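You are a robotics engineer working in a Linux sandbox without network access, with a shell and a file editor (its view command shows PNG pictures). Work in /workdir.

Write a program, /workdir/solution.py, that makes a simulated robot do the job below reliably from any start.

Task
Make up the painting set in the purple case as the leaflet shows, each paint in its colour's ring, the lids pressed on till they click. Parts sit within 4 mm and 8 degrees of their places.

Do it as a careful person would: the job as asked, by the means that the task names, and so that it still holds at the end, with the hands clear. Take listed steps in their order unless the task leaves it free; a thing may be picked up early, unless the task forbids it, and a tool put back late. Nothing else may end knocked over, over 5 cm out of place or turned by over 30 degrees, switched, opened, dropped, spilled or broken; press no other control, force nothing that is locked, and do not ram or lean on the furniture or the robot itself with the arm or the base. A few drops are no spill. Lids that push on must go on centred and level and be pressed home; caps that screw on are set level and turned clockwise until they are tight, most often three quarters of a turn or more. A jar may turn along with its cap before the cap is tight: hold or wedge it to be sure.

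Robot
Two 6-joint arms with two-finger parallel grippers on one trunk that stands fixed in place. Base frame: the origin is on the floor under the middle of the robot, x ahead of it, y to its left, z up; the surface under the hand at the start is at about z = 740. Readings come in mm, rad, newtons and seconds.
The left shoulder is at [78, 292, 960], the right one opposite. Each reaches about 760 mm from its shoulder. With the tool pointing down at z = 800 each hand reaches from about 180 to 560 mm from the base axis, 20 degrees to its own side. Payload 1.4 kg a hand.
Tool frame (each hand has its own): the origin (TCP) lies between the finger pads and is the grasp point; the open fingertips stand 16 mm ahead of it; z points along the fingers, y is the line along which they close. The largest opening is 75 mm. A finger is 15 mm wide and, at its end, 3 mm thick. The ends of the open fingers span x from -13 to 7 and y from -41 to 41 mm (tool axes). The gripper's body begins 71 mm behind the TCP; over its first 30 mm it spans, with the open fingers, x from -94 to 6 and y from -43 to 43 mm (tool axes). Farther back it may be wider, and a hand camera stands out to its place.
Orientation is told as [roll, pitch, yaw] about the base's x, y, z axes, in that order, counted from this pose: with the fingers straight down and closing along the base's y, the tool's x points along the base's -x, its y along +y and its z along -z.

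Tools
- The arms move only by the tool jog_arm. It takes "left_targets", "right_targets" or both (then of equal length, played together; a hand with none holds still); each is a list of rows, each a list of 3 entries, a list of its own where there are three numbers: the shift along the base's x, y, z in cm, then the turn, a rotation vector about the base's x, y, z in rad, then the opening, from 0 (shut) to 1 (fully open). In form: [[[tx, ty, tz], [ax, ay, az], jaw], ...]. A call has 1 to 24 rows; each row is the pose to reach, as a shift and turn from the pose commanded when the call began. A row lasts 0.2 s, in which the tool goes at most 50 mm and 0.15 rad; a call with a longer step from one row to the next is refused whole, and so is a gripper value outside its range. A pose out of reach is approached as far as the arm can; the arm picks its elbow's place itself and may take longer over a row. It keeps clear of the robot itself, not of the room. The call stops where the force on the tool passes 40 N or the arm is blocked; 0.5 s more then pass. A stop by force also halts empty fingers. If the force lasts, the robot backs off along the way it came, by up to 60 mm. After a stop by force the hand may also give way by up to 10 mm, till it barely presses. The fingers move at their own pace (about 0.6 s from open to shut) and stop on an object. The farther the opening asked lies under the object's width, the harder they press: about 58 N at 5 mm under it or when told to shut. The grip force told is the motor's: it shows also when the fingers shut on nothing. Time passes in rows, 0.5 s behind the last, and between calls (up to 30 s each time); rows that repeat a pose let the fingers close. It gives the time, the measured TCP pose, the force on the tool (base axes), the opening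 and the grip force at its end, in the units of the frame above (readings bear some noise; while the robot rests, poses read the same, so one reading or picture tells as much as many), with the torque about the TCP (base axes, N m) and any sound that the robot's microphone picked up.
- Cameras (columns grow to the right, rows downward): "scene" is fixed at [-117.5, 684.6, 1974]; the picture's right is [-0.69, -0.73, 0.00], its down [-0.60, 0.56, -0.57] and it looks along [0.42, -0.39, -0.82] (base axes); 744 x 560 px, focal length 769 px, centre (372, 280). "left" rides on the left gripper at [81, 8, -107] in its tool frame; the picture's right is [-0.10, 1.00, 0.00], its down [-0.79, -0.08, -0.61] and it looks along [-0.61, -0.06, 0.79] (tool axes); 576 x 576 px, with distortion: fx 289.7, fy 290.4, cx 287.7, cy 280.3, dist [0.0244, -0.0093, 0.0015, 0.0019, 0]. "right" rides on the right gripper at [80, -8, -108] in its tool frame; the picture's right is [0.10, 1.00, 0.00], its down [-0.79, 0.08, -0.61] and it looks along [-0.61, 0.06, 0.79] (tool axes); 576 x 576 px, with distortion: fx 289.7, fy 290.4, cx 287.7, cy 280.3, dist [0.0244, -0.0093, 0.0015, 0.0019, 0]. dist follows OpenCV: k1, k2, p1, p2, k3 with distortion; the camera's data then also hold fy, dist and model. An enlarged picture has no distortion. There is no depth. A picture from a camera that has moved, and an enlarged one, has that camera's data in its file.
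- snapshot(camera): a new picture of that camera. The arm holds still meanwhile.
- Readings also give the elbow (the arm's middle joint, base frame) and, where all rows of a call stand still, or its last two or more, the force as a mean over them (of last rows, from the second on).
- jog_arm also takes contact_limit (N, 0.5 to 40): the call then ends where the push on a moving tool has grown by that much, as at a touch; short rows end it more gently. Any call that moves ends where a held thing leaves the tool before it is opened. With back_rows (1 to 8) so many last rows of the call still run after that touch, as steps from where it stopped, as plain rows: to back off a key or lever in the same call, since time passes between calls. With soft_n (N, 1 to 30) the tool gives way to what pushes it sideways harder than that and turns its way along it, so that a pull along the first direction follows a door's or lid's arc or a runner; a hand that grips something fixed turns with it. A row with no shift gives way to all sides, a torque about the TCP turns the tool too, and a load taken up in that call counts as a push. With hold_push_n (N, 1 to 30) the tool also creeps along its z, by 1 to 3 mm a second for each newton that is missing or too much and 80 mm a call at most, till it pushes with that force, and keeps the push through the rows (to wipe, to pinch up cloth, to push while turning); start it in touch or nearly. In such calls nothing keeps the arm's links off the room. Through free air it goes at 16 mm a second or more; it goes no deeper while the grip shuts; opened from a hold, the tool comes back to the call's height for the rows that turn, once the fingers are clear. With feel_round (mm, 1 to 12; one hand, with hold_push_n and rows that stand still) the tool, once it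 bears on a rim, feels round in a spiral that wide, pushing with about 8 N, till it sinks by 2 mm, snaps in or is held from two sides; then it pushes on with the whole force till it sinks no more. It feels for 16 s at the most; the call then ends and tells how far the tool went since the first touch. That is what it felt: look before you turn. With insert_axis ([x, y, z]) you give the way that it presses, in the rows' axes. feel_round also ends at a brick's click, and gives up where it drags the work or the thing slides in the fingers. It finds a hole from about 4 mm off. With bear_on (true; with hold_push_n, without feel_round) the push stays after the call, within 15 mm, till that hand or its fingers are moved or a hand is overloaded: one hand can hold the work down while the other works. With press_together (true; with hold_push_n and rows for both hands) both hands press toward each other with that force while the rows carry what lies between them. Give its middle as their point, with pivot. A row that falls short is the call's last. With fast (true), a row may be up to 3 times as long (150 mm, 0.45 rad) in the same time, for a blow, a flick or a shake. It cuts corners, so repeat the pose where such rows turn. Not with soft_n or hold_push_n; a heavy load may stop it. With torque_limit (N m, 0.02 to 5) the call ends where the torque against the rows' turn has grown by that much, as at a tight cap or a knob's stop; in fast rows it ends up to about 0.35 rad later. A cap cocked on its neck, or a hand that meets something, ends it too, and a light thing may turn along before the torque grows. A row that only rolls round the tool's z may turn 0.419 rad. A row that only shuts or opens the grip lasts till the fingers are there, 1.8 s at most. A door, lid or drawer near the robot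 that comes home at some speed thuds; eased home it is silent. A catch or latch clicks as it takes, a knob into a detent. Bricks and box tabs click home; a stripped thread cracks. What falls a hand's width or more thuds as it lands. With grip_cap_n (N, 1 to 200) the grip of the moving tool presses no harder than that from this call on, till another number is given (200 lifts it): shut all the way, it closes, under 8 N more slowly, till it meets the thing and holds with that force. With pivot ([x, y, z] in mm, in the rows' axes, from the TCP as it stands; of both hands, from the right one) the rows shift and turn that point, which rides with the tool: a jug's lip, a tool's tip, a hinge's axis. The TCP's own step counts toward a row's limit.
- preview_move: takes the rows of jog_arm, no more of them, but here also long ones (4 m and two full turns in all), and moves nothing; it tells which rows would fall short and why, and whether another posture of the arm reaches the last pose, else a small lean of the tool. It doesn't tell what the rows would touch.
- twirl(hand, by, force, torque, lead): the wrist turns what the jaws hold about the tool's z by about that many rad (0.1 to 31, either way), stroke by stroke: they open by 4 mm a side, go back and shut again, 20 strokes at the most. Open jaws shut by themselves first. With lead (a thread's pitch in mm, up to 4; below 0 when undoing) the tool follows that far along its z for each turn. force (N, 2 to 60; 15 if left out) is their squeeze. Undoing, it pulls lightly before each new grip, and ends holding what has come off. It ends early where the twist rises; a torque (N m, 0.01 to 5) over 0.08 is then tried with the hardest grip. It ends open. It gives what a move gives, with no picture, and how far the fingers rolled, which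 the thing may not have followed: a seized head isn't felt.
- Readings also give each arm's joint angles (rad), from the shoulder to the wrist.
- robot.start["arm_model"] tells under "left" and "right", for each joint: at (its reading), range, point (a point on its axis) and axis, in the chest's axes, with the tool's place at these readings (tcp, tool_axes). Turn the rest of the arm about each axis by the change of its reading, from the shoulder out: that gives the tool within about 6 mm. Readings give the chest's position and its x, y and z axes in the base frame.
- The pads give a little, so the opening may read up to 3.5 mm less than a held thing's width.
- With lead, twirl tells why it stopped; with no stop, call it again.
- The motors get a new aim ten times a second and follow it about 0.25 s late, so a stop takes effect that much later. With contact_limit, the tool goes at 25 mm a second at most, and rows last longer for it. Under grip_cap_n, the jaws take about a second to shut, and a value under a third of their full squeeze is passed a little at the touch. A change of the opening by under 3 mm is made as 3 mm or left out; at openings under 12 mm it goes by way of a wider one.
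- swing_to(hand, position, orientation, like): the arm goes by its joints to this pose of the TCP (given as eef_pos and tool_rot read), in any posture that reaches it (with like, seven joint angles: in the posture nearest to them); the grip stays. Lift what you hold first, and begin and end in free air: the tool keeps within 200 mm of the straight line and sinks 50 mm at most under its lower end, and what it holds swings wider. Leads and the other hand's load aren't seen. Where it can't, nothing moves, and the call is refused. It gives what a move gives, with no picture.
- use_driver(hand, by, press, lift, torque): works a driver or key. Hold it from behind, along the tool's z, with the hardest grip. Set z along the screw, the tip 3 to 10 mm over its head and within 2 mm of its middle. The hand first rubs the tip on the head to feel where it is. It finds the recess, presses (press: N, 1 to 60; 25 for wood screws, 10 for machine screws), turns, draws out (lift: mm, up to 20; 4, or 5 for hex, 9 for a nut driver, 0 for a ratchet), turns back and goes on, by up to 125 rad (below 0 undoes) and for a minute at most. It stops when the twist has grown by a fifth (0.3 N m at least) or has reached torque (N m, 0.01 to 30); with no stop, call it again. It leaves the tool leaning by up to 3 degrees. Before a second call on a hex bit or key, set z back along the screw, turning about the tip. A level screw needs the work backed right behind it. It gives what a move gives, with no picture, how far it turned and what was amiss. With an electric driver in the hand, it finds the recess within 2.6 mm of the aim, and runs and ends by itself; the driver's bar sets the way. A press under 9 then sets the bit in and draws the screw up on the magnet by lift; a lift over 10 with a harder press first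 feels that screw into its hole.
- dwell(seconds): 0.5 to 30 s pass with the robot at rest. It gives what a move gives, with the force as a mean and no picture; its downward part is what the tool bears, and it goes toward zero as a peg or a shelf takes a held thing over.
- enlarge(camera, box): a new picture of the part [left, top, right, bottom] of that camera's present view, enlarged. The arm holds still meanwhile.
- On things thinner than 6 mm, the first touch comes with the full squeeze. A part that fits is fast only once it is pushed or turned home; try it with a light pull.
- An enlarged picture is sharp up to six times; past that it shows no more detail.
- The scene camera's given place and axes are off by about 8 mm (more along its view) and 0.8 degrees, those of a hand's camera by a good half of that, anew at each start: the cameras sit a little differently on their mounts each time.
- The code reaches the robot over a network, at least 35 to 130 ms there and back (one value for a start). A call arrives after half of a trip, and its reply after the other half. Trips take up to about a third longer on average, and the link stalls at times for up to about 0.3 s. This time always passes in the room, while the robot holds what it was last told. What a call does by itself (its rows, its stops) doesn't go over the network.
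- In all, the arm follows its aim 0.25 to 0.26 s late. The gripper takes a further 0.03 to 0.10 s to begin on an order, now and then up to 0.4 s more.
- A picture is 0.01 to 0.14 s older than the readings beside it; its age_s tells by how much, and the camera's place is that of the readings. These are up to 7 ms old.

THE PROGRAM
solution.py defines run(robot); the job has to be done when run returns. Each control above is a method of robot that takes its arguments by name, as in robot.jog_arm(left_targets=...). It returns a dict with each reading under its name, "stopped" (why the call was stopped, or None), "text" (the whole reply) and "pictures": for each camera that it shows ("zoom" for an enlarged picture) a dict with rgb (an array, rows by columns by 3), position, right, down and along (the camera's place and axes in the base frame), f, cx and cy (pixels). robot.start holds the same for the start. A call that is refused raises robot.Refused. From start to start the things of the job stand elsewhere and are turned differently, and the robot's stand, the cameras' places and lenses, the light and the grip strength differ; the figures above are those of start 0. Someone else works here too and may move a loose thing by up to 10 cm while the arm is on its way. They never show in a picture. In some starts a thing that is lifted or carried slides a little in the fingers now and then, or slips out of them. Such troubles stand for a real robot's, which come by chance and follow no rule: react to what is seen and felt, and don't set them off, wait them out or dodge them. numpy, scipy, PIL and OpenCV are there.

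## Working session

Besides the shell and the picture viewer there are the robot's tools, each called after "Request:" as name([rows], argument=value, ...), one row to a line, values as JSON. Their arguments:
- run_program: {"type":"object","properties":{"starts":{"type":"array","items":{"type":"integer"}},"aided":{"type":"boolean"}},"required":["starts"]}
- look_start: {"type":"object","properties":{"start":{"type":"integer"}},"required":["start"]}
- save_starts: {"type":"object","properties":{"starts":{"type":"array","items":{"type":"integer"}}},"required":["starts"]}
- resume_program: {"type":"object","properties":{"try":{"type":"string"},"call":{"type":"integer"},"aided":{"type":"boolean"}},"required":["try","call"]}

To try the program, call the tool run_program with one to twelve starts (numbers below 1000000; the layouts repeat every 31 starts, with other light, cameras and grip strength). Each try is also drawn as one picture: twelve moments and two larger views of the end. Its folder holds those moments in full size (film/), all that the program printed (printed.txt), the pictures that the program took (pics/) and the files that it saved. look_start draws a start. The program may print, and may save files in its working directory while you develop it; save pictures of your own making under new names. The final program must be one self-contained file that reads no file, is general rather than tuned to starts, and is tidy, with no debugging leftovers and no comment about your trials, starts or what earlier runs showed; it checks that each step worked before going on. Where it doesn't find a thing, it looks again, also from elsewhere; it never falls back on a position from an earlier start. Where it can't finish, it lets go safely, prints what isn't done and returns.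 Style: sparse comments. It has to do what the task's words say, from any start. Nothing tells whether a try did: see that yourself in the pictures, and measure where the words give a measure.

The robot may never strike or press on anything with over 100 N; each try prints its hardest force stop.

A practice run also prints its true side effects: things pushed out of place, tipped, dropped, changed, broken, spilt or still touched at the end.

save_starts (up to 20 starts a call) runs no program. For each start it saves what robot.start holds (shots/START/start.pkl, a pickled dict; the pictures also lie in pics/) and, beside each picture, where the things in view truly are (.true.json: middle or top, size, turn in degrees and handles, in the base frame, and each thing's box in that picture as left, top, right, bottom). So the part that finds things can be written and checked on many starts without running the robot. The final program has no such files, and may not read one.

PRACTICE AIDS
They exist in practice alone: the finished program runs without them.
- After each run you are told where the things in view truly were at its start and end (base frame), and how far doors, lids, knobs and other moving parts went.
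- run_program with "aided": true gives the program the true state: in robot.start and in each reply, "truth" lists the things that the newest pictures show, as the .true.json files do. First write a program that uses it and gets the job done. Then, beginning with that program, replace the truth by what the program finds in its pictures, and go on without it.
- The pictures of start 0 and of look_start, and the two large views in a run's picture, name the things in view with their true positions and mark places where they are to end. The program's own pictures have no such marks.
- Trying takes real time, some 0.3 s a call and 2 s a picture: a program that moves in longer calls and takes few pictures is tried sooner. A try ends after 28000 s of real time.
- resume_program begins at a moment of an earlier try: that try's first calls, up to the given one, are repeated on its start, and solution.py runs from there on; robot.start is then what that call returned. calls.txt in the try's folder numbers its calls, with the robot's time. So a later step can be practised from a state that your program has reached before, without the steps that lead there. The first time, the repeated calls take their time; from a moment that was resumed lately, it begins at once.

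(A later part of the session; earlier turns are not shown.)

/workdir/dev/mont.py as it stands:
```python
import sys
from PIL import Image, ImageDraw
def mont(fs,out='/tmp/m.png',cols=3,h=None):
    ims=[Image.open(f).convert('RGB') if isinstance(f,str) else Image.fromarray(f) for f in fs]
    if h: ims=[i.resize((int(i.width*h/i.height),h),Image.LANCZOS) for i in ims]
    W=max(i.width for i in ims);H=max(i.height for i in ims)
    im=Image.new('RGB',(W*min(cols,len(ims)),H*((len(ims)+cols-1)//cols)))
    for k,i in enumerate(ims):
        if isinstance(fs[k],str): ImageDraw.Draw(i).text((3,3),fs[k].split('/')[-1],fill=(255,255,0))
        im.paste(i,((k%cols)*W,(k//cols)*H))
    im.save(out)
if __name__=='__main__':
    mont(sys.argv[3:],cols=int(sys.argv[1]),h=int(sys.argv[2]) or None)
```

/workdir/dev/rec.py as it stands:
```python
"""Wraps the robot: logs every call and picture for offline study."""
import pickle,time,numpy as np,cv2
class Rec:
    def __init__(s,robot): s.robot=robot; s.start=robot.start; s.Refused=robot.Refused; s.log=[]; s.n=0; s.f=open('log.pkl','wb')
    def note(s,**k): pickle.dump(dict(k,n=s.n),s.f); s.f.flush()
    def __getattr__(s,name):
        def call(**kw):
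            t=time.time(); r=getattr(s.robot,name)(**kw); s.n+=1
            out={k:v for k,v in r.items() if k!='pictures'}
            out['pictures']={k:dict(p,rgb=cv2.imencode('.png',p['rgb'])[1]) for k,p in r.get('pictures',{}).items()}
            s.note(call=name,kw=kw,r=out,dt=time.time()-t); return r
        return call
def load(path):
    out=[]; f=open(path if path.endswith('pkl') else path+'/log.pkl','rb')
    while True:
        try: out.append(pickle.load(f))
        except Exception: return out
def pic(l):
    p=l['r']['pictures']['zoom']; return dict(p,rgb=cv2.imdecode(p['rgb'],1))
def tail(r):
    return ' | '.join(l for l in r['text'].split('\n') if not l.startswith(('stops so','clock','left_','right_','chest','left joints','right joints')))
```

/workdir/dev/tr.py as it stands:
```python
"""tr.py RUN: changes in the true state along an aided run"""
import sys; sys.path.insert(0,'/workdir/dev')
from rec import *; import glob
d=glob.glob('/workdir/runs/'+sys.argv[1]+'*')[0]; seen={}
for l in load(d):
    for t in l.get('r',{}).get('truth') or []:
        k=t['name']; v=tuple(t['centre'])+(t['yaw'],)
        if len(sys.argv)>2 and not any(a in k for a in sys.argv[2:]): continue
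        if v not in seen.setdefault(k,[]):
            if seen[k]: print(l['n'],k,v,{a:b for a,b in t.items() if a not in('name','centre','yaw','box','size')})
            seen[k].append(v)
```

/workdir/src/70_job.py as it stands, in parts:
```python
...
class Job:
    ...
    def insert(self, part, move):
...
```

```bash
cd /workdir && awk -F'[][]' '$2>=72 && $2<=100' runs/021_start1/notes.txt | cut -c1-200; cat > dev/ff.py <<'E'
"""ff.py RUN cols a b: montage of the fit pictures between two calls"""
import sys,glob; sys.path.insert(0,'/workdir/dev')
from mont import mont; import cv2
d=glob.glob('/workdir/runs/'+sys.argv[1]+'*')[0]
a=list(map(int,sys.argv[3:])); ims=[cv2.imread(f)[...,::-1] for f in sorted(glob.glob(d+'/fit_*.jpg')) if any(x<=int(f[-8:-4])<=y for x,y in zip(a[::2],a[1::2]))]
mont(ims,cols=int(sys.argv[2]),h=None)
E
python3 dev/ff.py 021_start1 7 72 97 114 148
```

```text
[72] case left 354 0.90 1.22
[72] seated frog [ 0.1 -0.6  0.9] [ 0.3 -0.4  0.4] 0.95 1.00
[72] PLAN paw [390.1 451.8] left 34.00 paw 1.18
[74] lying paw [0.3 0.4 1.1] 741.09 0.83 0.86 1.00
[75] lying paw [ 0.   0.1 -0.1] 741.02 0.82 0.88 1.00
[75] PLAN paw [390.5 452.4] left 34.00 paw -0.82
[77] lying paw [-0.1 -0.4  0.6] 741.65 0.72 0.78 1.00
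[77] around [1.5 0.5 0.2] -1.61 [0.  0.1 1.8] miss [ 1.4  0.9 -0.5] [0.3 0.3 1. ]
[78] gripped 45.10 46.04 21.50
[79] in hand [ 1.1  0.5 -0.5] [ 0.4 -3.1  0.5] 0.78 0.77
[79] sides [inf 1.  0.4]
[82] in hand [-5.7  1.9  4.3] [-4.5 -5.  -3.3] 0.67 0.74
[83] case left 145 0.75 0.51
[85] in hand [ 1.7 -0.4 -2.6] [ 2.2  4.8 -0.2] 0.74 0.75
[86] case left 144 0.75 0.35
[87] EDGE paw off [-0.7 -0.3  6.1] [-2.2 -4.9  0.4] miss [ 1.  -0.2  2.6] u [-0.9  0.4] end [ 5.5 -3.3  1.5] [-0.2 -1.4  0.1]
[87] sides [inf 1.3 1. ]
[89] in hand [-4.5  1.2  4.1] [-3.8 -6.  -0.6] 0.69 0.71
[90] case left 140 0.73 0.42
[92] in hand [ 6.4 -1.3 -6.5] [5.6 7.  1.9] 0.81 0.77
[93] case left 142 0.72 0.38
[95] in hand [-4.8  1.3  4. ] [-4.1 -5.3 -1.6] 0.72 0.74
[96] case left 140 0.75 0.32
[97] EDGE paw off [ 5.7 -2.6 -1.1] [4.  5.1 1.8] miss [ 0.9 -0.9  2.2] u [-0.9  0.4] end [ 6.  -2.5 10.6] [-1.5 -3.7  0.4]
[97] sides [inf inf inf]
[97] SETBACK paw its place is out of reach with
```

View /tmp/m.png

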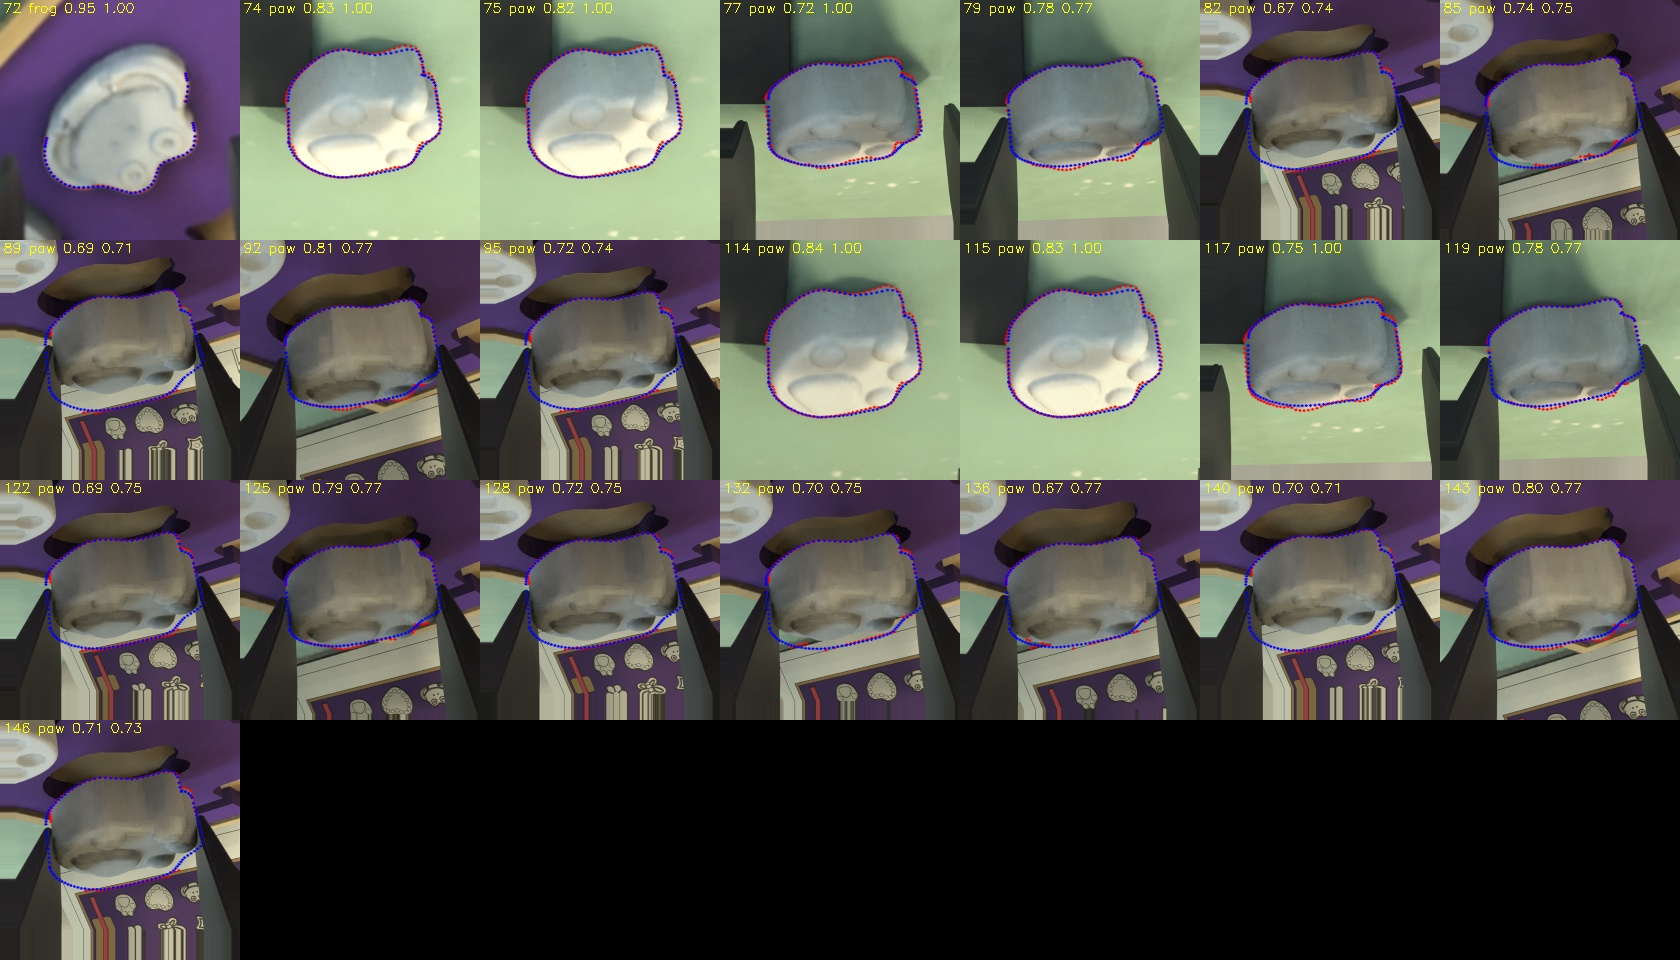

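```bash
cd /workdir && grep -E "PLAN|EDGE|SETBACK" runs/021_start9/notes.txt | sed -E 's/miss \[[^]]*\] //' | cut -c1-170 | awk -F'[][]' '$2<=830' | awk '{k=$2 $3; if (!($2=="PLAN" && k==last)) print; last=k}' | head -130
```

```text
[44] SETBACK yellow a move was refused: it found n
[46] PLAN paw [486.4 523.2] left 0.00 paw 0.00
[60] EDGE paw off [ 0.8 -0.9  2. ] [-0.1 -0.4  0. ] u [-0.8  0.6] end [-1.2  0.6 -0.6] [ 0.5  0.3 -0.1]
[64] EDGE paw off [ 0.3 -0.8  1.3] [-0.2 -0.1  0.1] u [-0.8  0.6] end [-1.1  1.  -0.2] [0.5 0.  0. ]
[74] EDGE paw off [ 24.8 -20.7   4.5] [-2.  -2.4 -0.9] u [ 0.8 -0.6] end [-6.7  4.3  0.8] [1.3 1.6 0.1]
[84] EDGE paw off [ 11.9 -11.2   2.8] [ 0.3 -0.1 -0.1] u [ 0.8 -0.6] end [-7.6  6.   0. ] [ 1.3  1.7 -0. ]
[94] EDGE paw off [ 21.3 -17.4   4. ] [-0.9 -1.9 -1.1] u [ 0.8 -0.6] end [-7.5  3.9  0.2] [ 0.7  1.2 -0.2]
[104] EDGE paw off [ 14.  -12.1   0.9] [1.2 1.8 1.1] u [ 0.8 -0.6] end [-6.   3.5  3.7] [ 1.1  1.7 -0.1]
[104] SETBACK paw its place is out of reach with
[118] PLAN paw [488.1 526.1] left 0.00 paw 0.00
[130] EDGE paw off [ 1.6 -2.   1.4] [0.  0.4 0.8] u [-0.9  0.4] end [-0.8  1.2 -2.9] [0.6 0.3 0.2]
[134] EDGE paw off [-0.1 -1.9  1.2] [ 0.  -0.2  0.3] u [-0.9  0.4] end [-1.1  1.5 -2.6] [ 0.2  0.3 -0. ]
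[138] EDGE paw off [-0.5 -1.1  0.2] [ 0.2 -0.4  0. ] u [-0.9  0.4] end [-0.7  2.2 -2.4] [0.4 0.3 0.1]
[142] EDGE paw off [-0.8 -0.8  1. ] [ 0.  -0.1  0.2] u [-0.9  0.4] end [-0.2  1.8 -2.3] [-0.   0.3 -0.2]
[146] EDGE paw off [ 0.1 -1.   1.4] [-0.1  0.1  0.1] u [-0.9  0.4] end [-1.3  0.7 -2.5] [0.2 0.2 0.1]
[150] EDGE paw off [ 1.4 -2.2  4.1] [-0.4 -0.7  0.2] u [-0.9  0.4] end [-1.1  1.3 -2.3] [ 0.8  0.7 -0.1]
[154] EDGE paw off [-0.2 -2.2  1.2] [-0.1  0.9 -0.5] u [-0.9  0.4] end [-1.6  1.8 -1.7] [0.1 0.3 0. ]
[154] SETBACK paw it does not go home
[167] PLAN paw [487.4 525.3] left 0.00 paw 0.00
[179] EDGE paw off [ 0.7 -1.8 -0.8] [0.6 1.2 0.5] u [-0.9  0.4] end [-0.4  1.8 -1.4] [0.2 0.2 0. ]
[183] EDGE paw off [-0.6 -1.7 -0.7] [-0.  -0.   0.1] u [-0.9  0.4] end [-0.5  1.5 -1. ] [ 0.3  0.3 -0. ]
[187] EDGE paw off [-0.  -0.7  1.9] [-0.1 -1.  -0. ] u [-0.9  0.4] end [-0.2  1.4 -2. ] [0.2 0.2 0. ]
[191] EDGE paw off [-1.1 -0.5  0.1] [0.5 0.1 0.1] u [-0.9  0.4] end [ 0.2  2.3 -1.8] [ 0.   0.2 -0. ]
[195] EDGE paw off [ 0.8 -1.8  2.9] [-0.4 -0.2  0. ] u [-0.9  0.4] end [-0.5  1.2 -1.6] [ 0.5  0.1 -0.1]
[199] EDGE paw off [ 1.8 -2.3  3.2] [-0.1 -0.3  0.8] u [-0.9  0.4] end [-0.4  1.5 -1.4] [ 0.6  0.7 -0.2]
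[203] EDGE paw off [ 1.4 -2.1  2.6] [-0.3 -0.  -0.5] u [-0.9  0.4] end [ 2.5  2.3 -0.1] [ 0.3 -0.4  0.1]
[203] SETBACK paw it does not go home
[213] PLAN daisy [583.8 479.1] left 19.00 daisy 1.11
[226] EDGE daisy off [-0.  -1.9  2.8] [-0.3  0.3 -0.5] u [-0.1 -1. ] end [ 0.7  1.8 -3.8] [ 0.6 -0.2  0.2]
[228] PLAN star [474.5 439.8] left 0.00 star 0.00
[243] EDGE star off [ 0.6 -0.9  1.1] [ 0.   0.  -0.3] u [-1.   0.1] end [-0.8  1.8 -4.1] [0.2 0.2 0. ]
[245] PLAN heart [660.5 343.5] left 40.00 heart 6.24
[261] EDGE heart off [-1.3 -4.3  4.2] [-0.5 -0.  -1.5] u [-0.6 -0.8] end [ 0.5  1.2 -1.2] [0.7 0.2 0.3]
[265] EDGE heart off [-0.6 -0.5  1.8] [-0.1 -0.   0.1] u [-0.6 -0.8] end [ 0.2  0.7 -1.3] [0.1 0.3 0. ]
[269] EDGE heart off [ 0.4 -1.   3.1] [-0.  -0.3 -0.2] u [-0.6 -0.8] end [-0.5 -0.1 -1.4] [ 0.2  0.3 -0. ]
[273] EDGE heart off [-0.1  0.1  2.1] [-0.2 -0.   0.1] u [-0.6 -0.8] end [ 0.5  1.2 -1.3] [-0.1  0.6  0.4]
[277] EDGE heart off [-0.1 -0.6  1.9] [-0.2  0.1 -0.2] u [-0.6 -0.8] end [-0.9  0.9 -1.2] [0.3 0.2 0.4]
[281] EDGE heart off [-0.4 -0.   2.5] [-0.1 -0.3  0. ] u [-0.6 -0.8] end [ 0.6  1.1 -1.3] [0.1 0.7 0.2]
[285] EDGE heart off [-0.6  0.3  2.4] [-0.1 -0.  -0.1] u [-0.6 -0.8] end [-0.6  2.  -1.5] [-0.1  0.2  0.3]
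[285] SETBACK heart it does not go home
[299] PLAN heart [657.5 344.7] left 40.00 heart 5.38
[311] EDGE heart off [-1.5 -0.6  2.1] [-0.2 -0.1 -0.2] u [-0.6 -0.8] end [-0.3  1.6 -5.2] [ 0.4  0.4 -0.1]
[313] PLAN butterfly [322.7 205.3] left 10.00 butterfly 2.96
[326] EDGE butterfly off [-0.1 -2.   2. ] [-0.  -0.8 -0.2] u [-0.7 -0.7] end [-0.4  2.  -4.1] [0.5 0.  0.2]
[328] PLAN frog [667.2 136.1] left 40.00 frog 2.29
[338] SETBACK frog it is not between the fingers
[342] PLAN frog [659.8 144.2] left 34.00 frog 1.40
[347] SETBACK frog it is not between the fingers
[351] PLAN frog [660.4 143.6] left 34.00 frog 1.42
[356] SETBACK frog it is not between the fingers
[362] PLAN paw [486.5 524.7] left 0.00 paw 0.00
[376] EDGE paw off [ 1.6 -4.5  3.5] [0.7 0.7 0.3] u [ 0.8 -0.6] end [-6.8  5.   1.1] [ 1.3  1.8 -0.2]
[376] SETBACK paw its place is out of reach with
[389] PLAN paw [486.3 523.9] left 0.00 paw 0.00
[401] EDGE paw off [ 0.8 -1.6  2.2] [-0.3 -0.2  0. ] u [-0.8  0.6] end [-1.4  0.6 -1.9] [ 0.5  0.2 -0.1]
[405] EDGE paw off [ 0.3 -1.4 -0.2] [ 0.2 -0.   0.5] u [-0.8  0.6] end [-1.8  1.  -1.9] [ 0.6  0.2 -0.2]
[409] EDGE paw off [-0.5 -0.6  0.9] [-0.  0.  0.] u [-0.8  0.6] end [-1.5  0.7 -1.4] [ 0.4  0.  -0. ]
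[413] EDGE paw off [-0.7 -1.   0.9] [0.3 0.1 0.1] u [-0.8  0.6] end [-0.8  0.3 -1. ] [ 0.4 -0.  -0.2]
[417] EDGE paw off [ 1.6 -2.2  3.5] [-0.6 -0.5  0.1] u [-0.8  0.6] end [-1.9  0.3 -1.7] [0.6 0.2 0.1]
[421] EDGE paw off [ 0.3 -2.1  2. ] [-0.2 -0.3 -0. ] u [-0.8  0.6] end [-1.   1.2 -1.9] [ 0.7  0.4 -0. ]
[425] EDGE paw off [ 0.9 -1.7  2.6] [-0.6 -0.2  0. ] u [-0.8  0.6] end [-1.1  1.7 -1.6] [0.5 0.1 0.1]
[425] SETBACK paw it does not go home
[438] PLAN paw [485.6 524. ] left 0.00 paw 0.00
[450] EDGE paw off [-0.9 -1.3  1.4] [ 0.2 -0.4 -0.5] u [-0.8  0.6] end [-1.6  0.7 -3.6] [ 0.6  0.1 -0. ]
[452] PLAN frog [660. 144.] left 34.00 frog 1.41
[457] SETBACK frog it is not between the fingers
[461] PLAN frog [659.8 143.8] left 34.00 frog 1.40
[466] SETBACK frog it is not between the fingers
[470] PLAN frog [660.5 143.6] left 34.00 frog 1.43
[475] SETBACK frog it is not between the fingers
[477] PLAN brush [295.3 432.3] left 24.00 slot 1 2.18
[500] EDGE brush off [ 1.8 -2.2 -1.2] [-0.4 -2.  -0.3] u [-1.   0.1] end [-1.3  0.8 -5.3] [0.4 0.6 0.1]
[502] PLAN brush [338.9 426.4] left 25.89 slot 2 2.76
[519] EDGE brush off [ 0.6 -3.8  0.4] [-0.8 -1.9  1.4] u [-1.   0.1] end [-0.5  1.4 -3.2] [0.2 0.5 0. ]
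[528] PLAN yellow [ 514.5 -352.3] right 45.00 yellow 3.61
[543] EDGE yellow off [0.5 2.7 4.1] [ 0.6 -0.4  0.2] u [0.8 0.6] end [ 3.7  3.3 -0.6] [ 0.8 -0.7  0.1]
[547] EDGE yellow off [0.1 1.8 3.2] [ 0.6 -0.  -0. ] u [0.8 0.6] end [ 1.9  1.8 -3.1] [ 0.3 -0.5  0. ]
[554] EDGE yellow off [0.7 3.  5.1] [ 0.5 -0.5  0.1] u [0.8 0.6] end [ 3.6  3.9 -1. ] [ 0.5 -0.8 -0.1]
[558] EDGE yellow off [1.1 1.8 5.9] [ 0.6 -0.1 -0.2] u [0.8 0.6] end [ 4.9  4.5 -1. ] [ 0.7 -0.8  0. ]
[565] EDGE yellow off [0.1 2.4 2.3] [ 0.4 -0.1 -0.2] u [0.8 0.6] end [ 3.4  4.1 -0.5] [ 0.9 -1.2 -0. ]
[569] EDGE yellow off [0.2 2.  3.7] [ 0.5 -0.1 -0.1] u [0.8 0.6] end [ 5.9  2.9 -0.4] [ 0.8 -1.  -0.1]
[573] EDGE yellow off [1.6 2.1 5.9] [ 0.6 -0.5  0.1] u [0.8 0.6] end [ 4.1  4.7 -1. ] [ 0.6 -0.7 -0. ]
[573] SETBACK yellow it does not go home
[587] PLAN yellow [ 513.9 -354.3] right 45.00 yellow 3.61
[601] EDGE yellow off [-0.9  3.3  3.6] [ 0.6 -0.2  0.6] u [0.8 0.6] end [ 4.7  4.3 -0.9] [ 0.7 -1.1 -0. ]
[605] EDGE yellow off [-0.   2.4  3.6] [ 0.4 -0.3  0.1] u [0.8 0.6] end [ 4.4  4.3 -1. ] [ 0.8 -0.9  0. ]
[615] EDGE yellow off [1.5 2.2 6.8] [ 0.5 -0.3 -0. ] u [0.8 0.6] end [ 4.3  3.3 -0.7] [ 0.6 -0.3 -0.2]
[619] EDGE yellow off [1.  2.5 5.8] [ 0.7 -0.4  0.1] u [0.8 0.6] end [ 5.   6.1 -1.1] [ 0.8 -0.8  0.1]
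[623] EDGE yellow off [0.8 2.9 4.5] [ 0.5 -0.4 -0.2] u [0.8 0.6] end [ 2.5  3.4 -1.7] [ 0.7 -0.9  0. ]
[627] EDGE yellow off [0.9 2.2 4.4] [ 0.6 -0.1  0. ] u [0.8 0.6] end [ 6.7  2.8 -0.7] [ 0.9 -1.   0. ]
[631] EDGE yellow off [0.7 2.5 5.2] [ 0.5 -0.4  0.1] u [0.8 0.6] end [ 4.5  5.6 -0.9] [ 0.6 -0.8  0.1]
[631] SETBACK yellow it does not go home
[642] PLAN pink [316.  -66.4] right 19.00 pink 1.11
[657] EDGE pink off [-0.   1.6  2.8] [-0.3 -0.5  0. ] u [-1.  -0.1] end [ 0.4 -1.1 -7.7] [-0.2  0.2 -0.2]
[659] PLAN red [ 463.7 -281.2] right 0.00 None 9.00
[670] PLAN blue [ 445.4 -177.3] right 27.00 blue 0.47
[681] EDGE blue off [-0.3  0.9  4. ] [-0.7 -0.6 -0.1] u [1.  0.2] end [ 3.2  1.9 -6.6] [ 0.3 -0.5 -0.1]
[683] PLAN green [ 538.5 -144.3] right 34.00 green 1.18
[694] EDGE green off [ 2.7  1.4 -1.7] [-3.1  2.9  0.1] u [0.8 0.6] end [ 0.8  1.6 -6.5] [ 0.2 -0.1 -0. ]
[696] PLAN red [ 308.7 -140.2] left 0.00 red 1.00
[713] EDGE red off [ 1.8 -0.4  3.9] [ 0.4 -0.7 -0.1] u [-0.1  1. ] end [ 0.4  0.5 -8.9] [-0.1  0.   0.2]
[720] PLAN yellow [ 512.1 -354.8] right 45.00 yellow 3.61
[734] EDGE yellow off [0.3 3.3 4.3] [ 0.6 -0.1  0.5] u [0.8 0.5] end [ 4.4  4.3 -0.6] [ 0.8 -0.6 -0.1]
[741] EDGE yellow off [0.7 2.4 3.7] [ 0.4 -0.  -0.1] u [0.8 0.6] end [ 3.9  4.  -2. ] [ 0.7 -1.  -0. ]
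[745] EDGE yellow off [0.  2.5 5. ] [ 0.4 -0.3  0.1] u [0.8 0.6] end [ 4.3  4.8 -0.9] [ 0.9 -0.8 -0.1]
[749] EDGE yellow off [1.2 3.2 5.7] [ 0.5 -0.3 -0.3] u [0.8 0.6] end [ 4.   4.4 -1.2] [ 0.6 -0.5 -0.2]
[753] EDGE yellow off [-0.1  2.8  3.1] [ 0.4  0.  -0.2] u [0.8 0.6] end [ 3.4  3.8 -1.4] [ 0.7 -0.8 -0. ]
[763] EDGE yellow off [2.6 3.5 7. ] [ 0.9 -0.3  0.1] u [0.8 0.6] end [ 5.7  3.3 -0.1] [ 0.7 -0.6  0.1]
[767] EDGE yellow off [1.5 1.6 3.6] [ 0.6  0.  -0.3] u [0.8 0.6] end [ 0.4  1.  -7.4] [-0.2  0.5 -0.2]
[769] PLAN lid [ 727.7 -214.1] right 52.00 yellow 10.55
[789] SETBACK lid it does not lie still
[793] SETBACK lid there is no way to take it
[797] SETBACK lid there is no way to take it
[799] SETBACK lid there is no way to take it
[803] SETBACK lid there is no way to take it
[807] SETBACK lid there is no way to take it
[809] PLAN lid [ 302.8 -224.7] right 19.00 pink 4.11
[823] EDGE lid off [-2.7  1.7  1.2] [-0.1 -0.1 -0.2] u [-1.  -0.2] end [ 1.5 -0.7 -7.7] [-0.1 -0.5 -0.2]
```

```bash
cd /workdir && awk -F'[][]' '($2>=46 && $2<=76) || ($2>=118 && $2<=138)' runs/021_start9/notes.txt | cut -c1-200; python3 dev/tr.py 021_start9 paw case | awk '$1>=46 && $1<=140' | cut -c1-120; python3 dev/ff.py 021_start9 7 46 76 118 138
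```

```text
[46] PLAN paw [486.4 523.2] left 0.00 paw 0.00
[48] lying paw [ 0.7 -0.4  2.1] 742.11 0.92 0.92 1.00
[49] lying paw [0.2 0.3 0.3] 742.38 0.92 0.92 1.00
[49] PLAN paw [487.3 523.1] left 0.00 paw -2.00
[51] lying paw [-0.2  0.7 -1.4] 741.01 0.85 0.85 1.00
[51] around [ 0.5  1.5 -2.9] 0.39 [-0.1 -0.2  0.5] miss [ 0.6  0.8 -1.5] [0.6 0.4 1.6]
[53] lying paw [-0.2 -0.4  0.5] 741.47 0.85 0.87 1.00
[53] around [-0.5 -0.3  1.4] 0.28 [ 0.2 -0.3 -0.9] miss [-0.3  0.1  1. ] [1.1 1.1 0.4]
[54] gripped 39.50 40.86 22.00
[55] in hand [0.9 0.  1.7] [ 1.3 -1.  -0.3] 0.79 0.62
[55] sides [inf inf 1.1]
[58] in hand [0.  0.  0.1] [-0.1 -0.2  0. ] 0.82 0.63
[59] case left 353 0.89 0.44
[60] EDGE paw off [ 0.8 -0.9  2. ] [-0.1 -0.4  0. ] miss [ 1.1 -0.5  1.6] u [-0.8  0.6] end [-1.2  0.6 -0.6] [ 0.5  0.3 -0.1]
[60] sides [inf inf 1.2]
[62] in hand [-0.  -0.   0.1] [-0.   0.1 -0. ] 0.82 0.63
[63] case left 357 0.89 0.49
[64] EDGE paw off [ 0.3 -0.8  1.3] [-0.2 -0.1  0.1] miss [ 0.8 -0.4  1.4] u [-0.8  0.6] end [-1.1  1.  -0.2] [0.5 0.  0. ]
[64] sides [inf inf 1.2]
[66] in hand [-0.   0.1  0.5] [-0.3 -0.8 -0.2] 0.85 0.63
[67] case left 290 0.90 0.66
[69] in hand [-0.2  0.3  3.1] [-1.6 -2.5 -0.9] 0.85 0.61
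[70] case left 268 0.91 0.45
[72] in hand [ 0.1 -0.2 -3.1] [1.9 2.5 0.9] 0.80 0.63
[73] case left 250 0.91 0.55
[74] EDGE paw off [ 24.8 -20.7   4.5] [-2.  -2.4 -0.9] miss [-0.2 -0.6  1.3] u [ 0.8 -0.6] end [-6.7  4.3  0.8] [1.3 1.6 0.1]
[74] sides [inf inf 1.7]
[76] in hand [-0. -0.  0.] [-0.2 -0.2 -0. ] 0.86 0.63
[118] scan left lost ['yellow']
[118] PLAN paw [488.1 526.1] left 0.00 paw 0.00
[120] lying paw [ 0.8 -2.  -0.8] 741.90 0.92 0.92 1.00
[121] lying paw [-0.  -0.   0.3] 742.21 0.92 0.92 1.00
[121] PLAN paw [488.9 524.1] left 0.00 paw -2.00
[123] lying paw [ 0.  -0.1 -0.1] 742.09 0.82 0.83 1.00
[123] around [0.4 1.  0.6] -0.05 [ 0.2 -0.3  0.3] miss [0.4 1.1 0.7] [0.5 0.3 0.5]
[124] gripped 39.70 40.92 22.20
[125] in hand [ 0.8 -0.2 -0.5] [-0.3 -0.1  0. ] 0.81 0.61
[125] sides [inf  0.  0.]
[128] in hand [-0.4  0.2  1. ] [-0.4 -0.7 -0.8] 0.77 0.61
[129] case left 368 0.91 0.47
[130] EDGE paw off [ 1.6 -2.   1.4] [0.  0.4 0.8] miss [ 1.  -1.   1.6] u [-0.9  0.4] end [-0.8  1.2 -2.9] [0.6 0.3 0.2]
[130] sides [inf 0.2 0. ]
[132] in hand [-0.  -0.   0.1] [-0.1 -0.  -0.2] 0.75 0.61
[133] case left 374 0.90 0.45
[134] EDGE paw off [-0.1 -1.9  1.2] [ 0.  -0.2  0.3] miss [ 0.4 -0.8  1. ] u [-0.9  0.4] end [-1.1  1.5 -2.6] [ 0.2  0.3 -0. ]
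[134] sides [inf 0.3 0. ]
[136] in hand [-0.1  0.   0.1] [-0.2  0.2 -0.1] 0.75 0.61
[137] case left 374 0.90 0.41
[138] EDGE paw off [-0.5 -1.1  0.2] [ 0.2 -0.4  0. ] miss [ 0.1 -0.4  0.4] u [-0.9  0.4] end [-0.7  2.2 -2.4] [0.4 0.3 0.1]
[138] sides [inf 0.6 0. ]
54 chunky plaster paw (488.0, 518.0, 752.0, -3.0) {'tilt': 0, 'foot_top_z': [743.0, 762.0]}
56 chunky plaster paw (428.0, 14.0, 787.0, -96.0) {'tilt': 7, 'foot_top_z': [774.0, 800.0]}
57 chunky plaster paw (423.0, 14.0, 775.0, -96.0) {'tilt': 6, 'foot_top_z': [763.0, 788.0]}
60 chunky plaster paw (422.0, 14.0, 766.0, -96.0) {'tilt': 2, 'foot_top_z': [755.0, 776.0]}
61 chunky plaster paw (423.0, 14.0, 776.0, -96.0) {'tilt': 6, 'foot_top_z': [764.0, 788.0]}
64 chunky plaster paw (422.0, 15.0, 766.0, -96.0) {'tilt': 2, 'foot_top_z': [755.0, 776.0]}
65 chunky plaster paw (413.0, 22.0, 772.0, -97.0) {'tilt': 10, 'foot_top_z': [758.0, 787.0]}
68 chunky plaster paw (408.0, 26.0, 770.0, -97.0) {'tilt': 11, 'foot_top_z': [756.0, 785.0]}
71 chunky plaster paw (397.0, 34.0, 772.0, -96.0) {'tilt': 14, 'foot_top_z': [756.0, 788.0]}
74 chunky plaster paw (415.0, 20.0, 765.0, -96.0) {'tilt': 5, 'foot_top_z': [754.0, 777.0]}
75 chunky plaster paw (411.0, 24.0, 774.0, -97.0) {'tilt': 10, 'foot_top_z': [760.0, 789.0]}
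76 chunky plaster paw (411.0, 24.0, 775.0, -97.0) {'tilt': 10, 'foot_top_z': [760.0, 789.0]}
78 chunky plaster paw (409.0, 25.0, 774.0, -97.0) {'tilt': 11, 'foot_top_z': [759.0, 789.0]}
81 chunky plaster paw (410.0, 26.0, 774.0, -96.0) {'tilt': 11, 'foot_top_z': [759.0, 788.0]}
84 chunky plaster paw (414.0, 21.0, 765.0, -96.0) {'tilt': 5, 'foot_top_z': [753.0, 777.0]}
85 chunky plaster paw (407.0, 27.0, 771.0, -97.0) {'tilt': 11, 'foot_top_z': [756.0, 786.0]}
88 chunky plaster paw (407.0, 26.0, 773.0, -97.0) {'tilt': 11, 'foot_top_z': [758.0, 788.0]}
91 chunky plaster paw (401.0, 32.0, 772.0, -96.0) {'tilt': 13, 'foot_top_z': [757.0, 788.0]}
94 chunky plaster paw (414.0, 19.0, 765.0, -96.0) {'tilt': 4, 'foot_top_z': [754.0, 777.0]}
95 chunky plaster paw (409.0, 25.0, 775.0, -97.0) {'tilt': 11, 'foot_top_z': [760.0, 790.0]}
98 chunky plaster paw (410.0, 25.0, 774.0, -97.0) {'tilt': 11, 'foot_top_z': [759.0, 789.0]}
101 chunky plaster paw (408.0, 26.0, 772.0, -97.0) {'tilt': 11, 'foot_top_z': [757.0, 786.0]}
103 chunky plaster paw (408.0, 25.0, 773.0, -97.0) {'tilt': 11, 'foot_top_z': [758.0, 787.0]}
104 chunky plaster paw (417.0, 18.0, 765.0, -95.0) {'tilt': 7, 'foot_top_z': [752.0, 778.0]}
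105 chunky plaster paw (417.0, 18.0, 800.0, -95.0) {'tilt': 7, 'foot_top_z': [787.0, 813.0]}
107 chunky plaster paw (485.0, 520.0, 764.0, -2.0) {'tilt': 5, 'foot_top_z': [752.0, 776.0]}
108 chunky plaster paw (484.0, 517.0, 759.0, -2.0) {'tilt': 6, 'foot_top_z': [747.0, 771.0]}
110 chunky plaster paw (489.0, 519.0, 752.0, -2.0) {'tilt': 2, 'foot_top_z': [742.0, 763.0]}
124 chunky plaster paw (489.0, 519.0, 753.0, -2.0) {'tilt': 0, 'foot_top_z': [743.0, 762.0]}
126 chunky plaster paw (426.0, 15.0, 783.0, -96.0) {'tilt': 8, 'foot_top_z': [770.0, 796.0]}
127 chunky plaster paw (422.0, 15.0, 776.0, -96.0) {'tilt': 7, 'foot_top_z': [764.0, 789.0]}
130 chunky plaster paw (422.0, 14.0, 764.0, -95.0) {'tilt': 1, 'foot_top_z': [754.0, 774.0]}
131 chunky plaster paw (424.0, 15.0, 777.0, -96.0) {'tilt': 7, 'foot_top_z': [764.0, 789.0]}
134 chunky plaster paw (421.0, 14.0, 764.0, -96.0) {'tilt': 1, 'foot_top_z': [754.0, 774.0]}
135 chunky plaster paw (424.0, 14.0, 777.0, -95.0) {'tilt': 7, 'foot_top_z': [765.0, 790.0]}
138 painting set case (488.0, 75.0, 749.0, -96.0) {'tilt': 0, 'foot_top_z': [740.0, 758.0]}
138 chunky plaster paw (421.0, 14.0, 764.0, -95.0) {'tilt': 2, 'foot_top_z': [754.0, 774.0]}
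139 chunky plaster paw (424.0, 14.0, 776.0, -95.0) {'tilt': 7, 'foot_top_z': [764.0, 789.0]}
```

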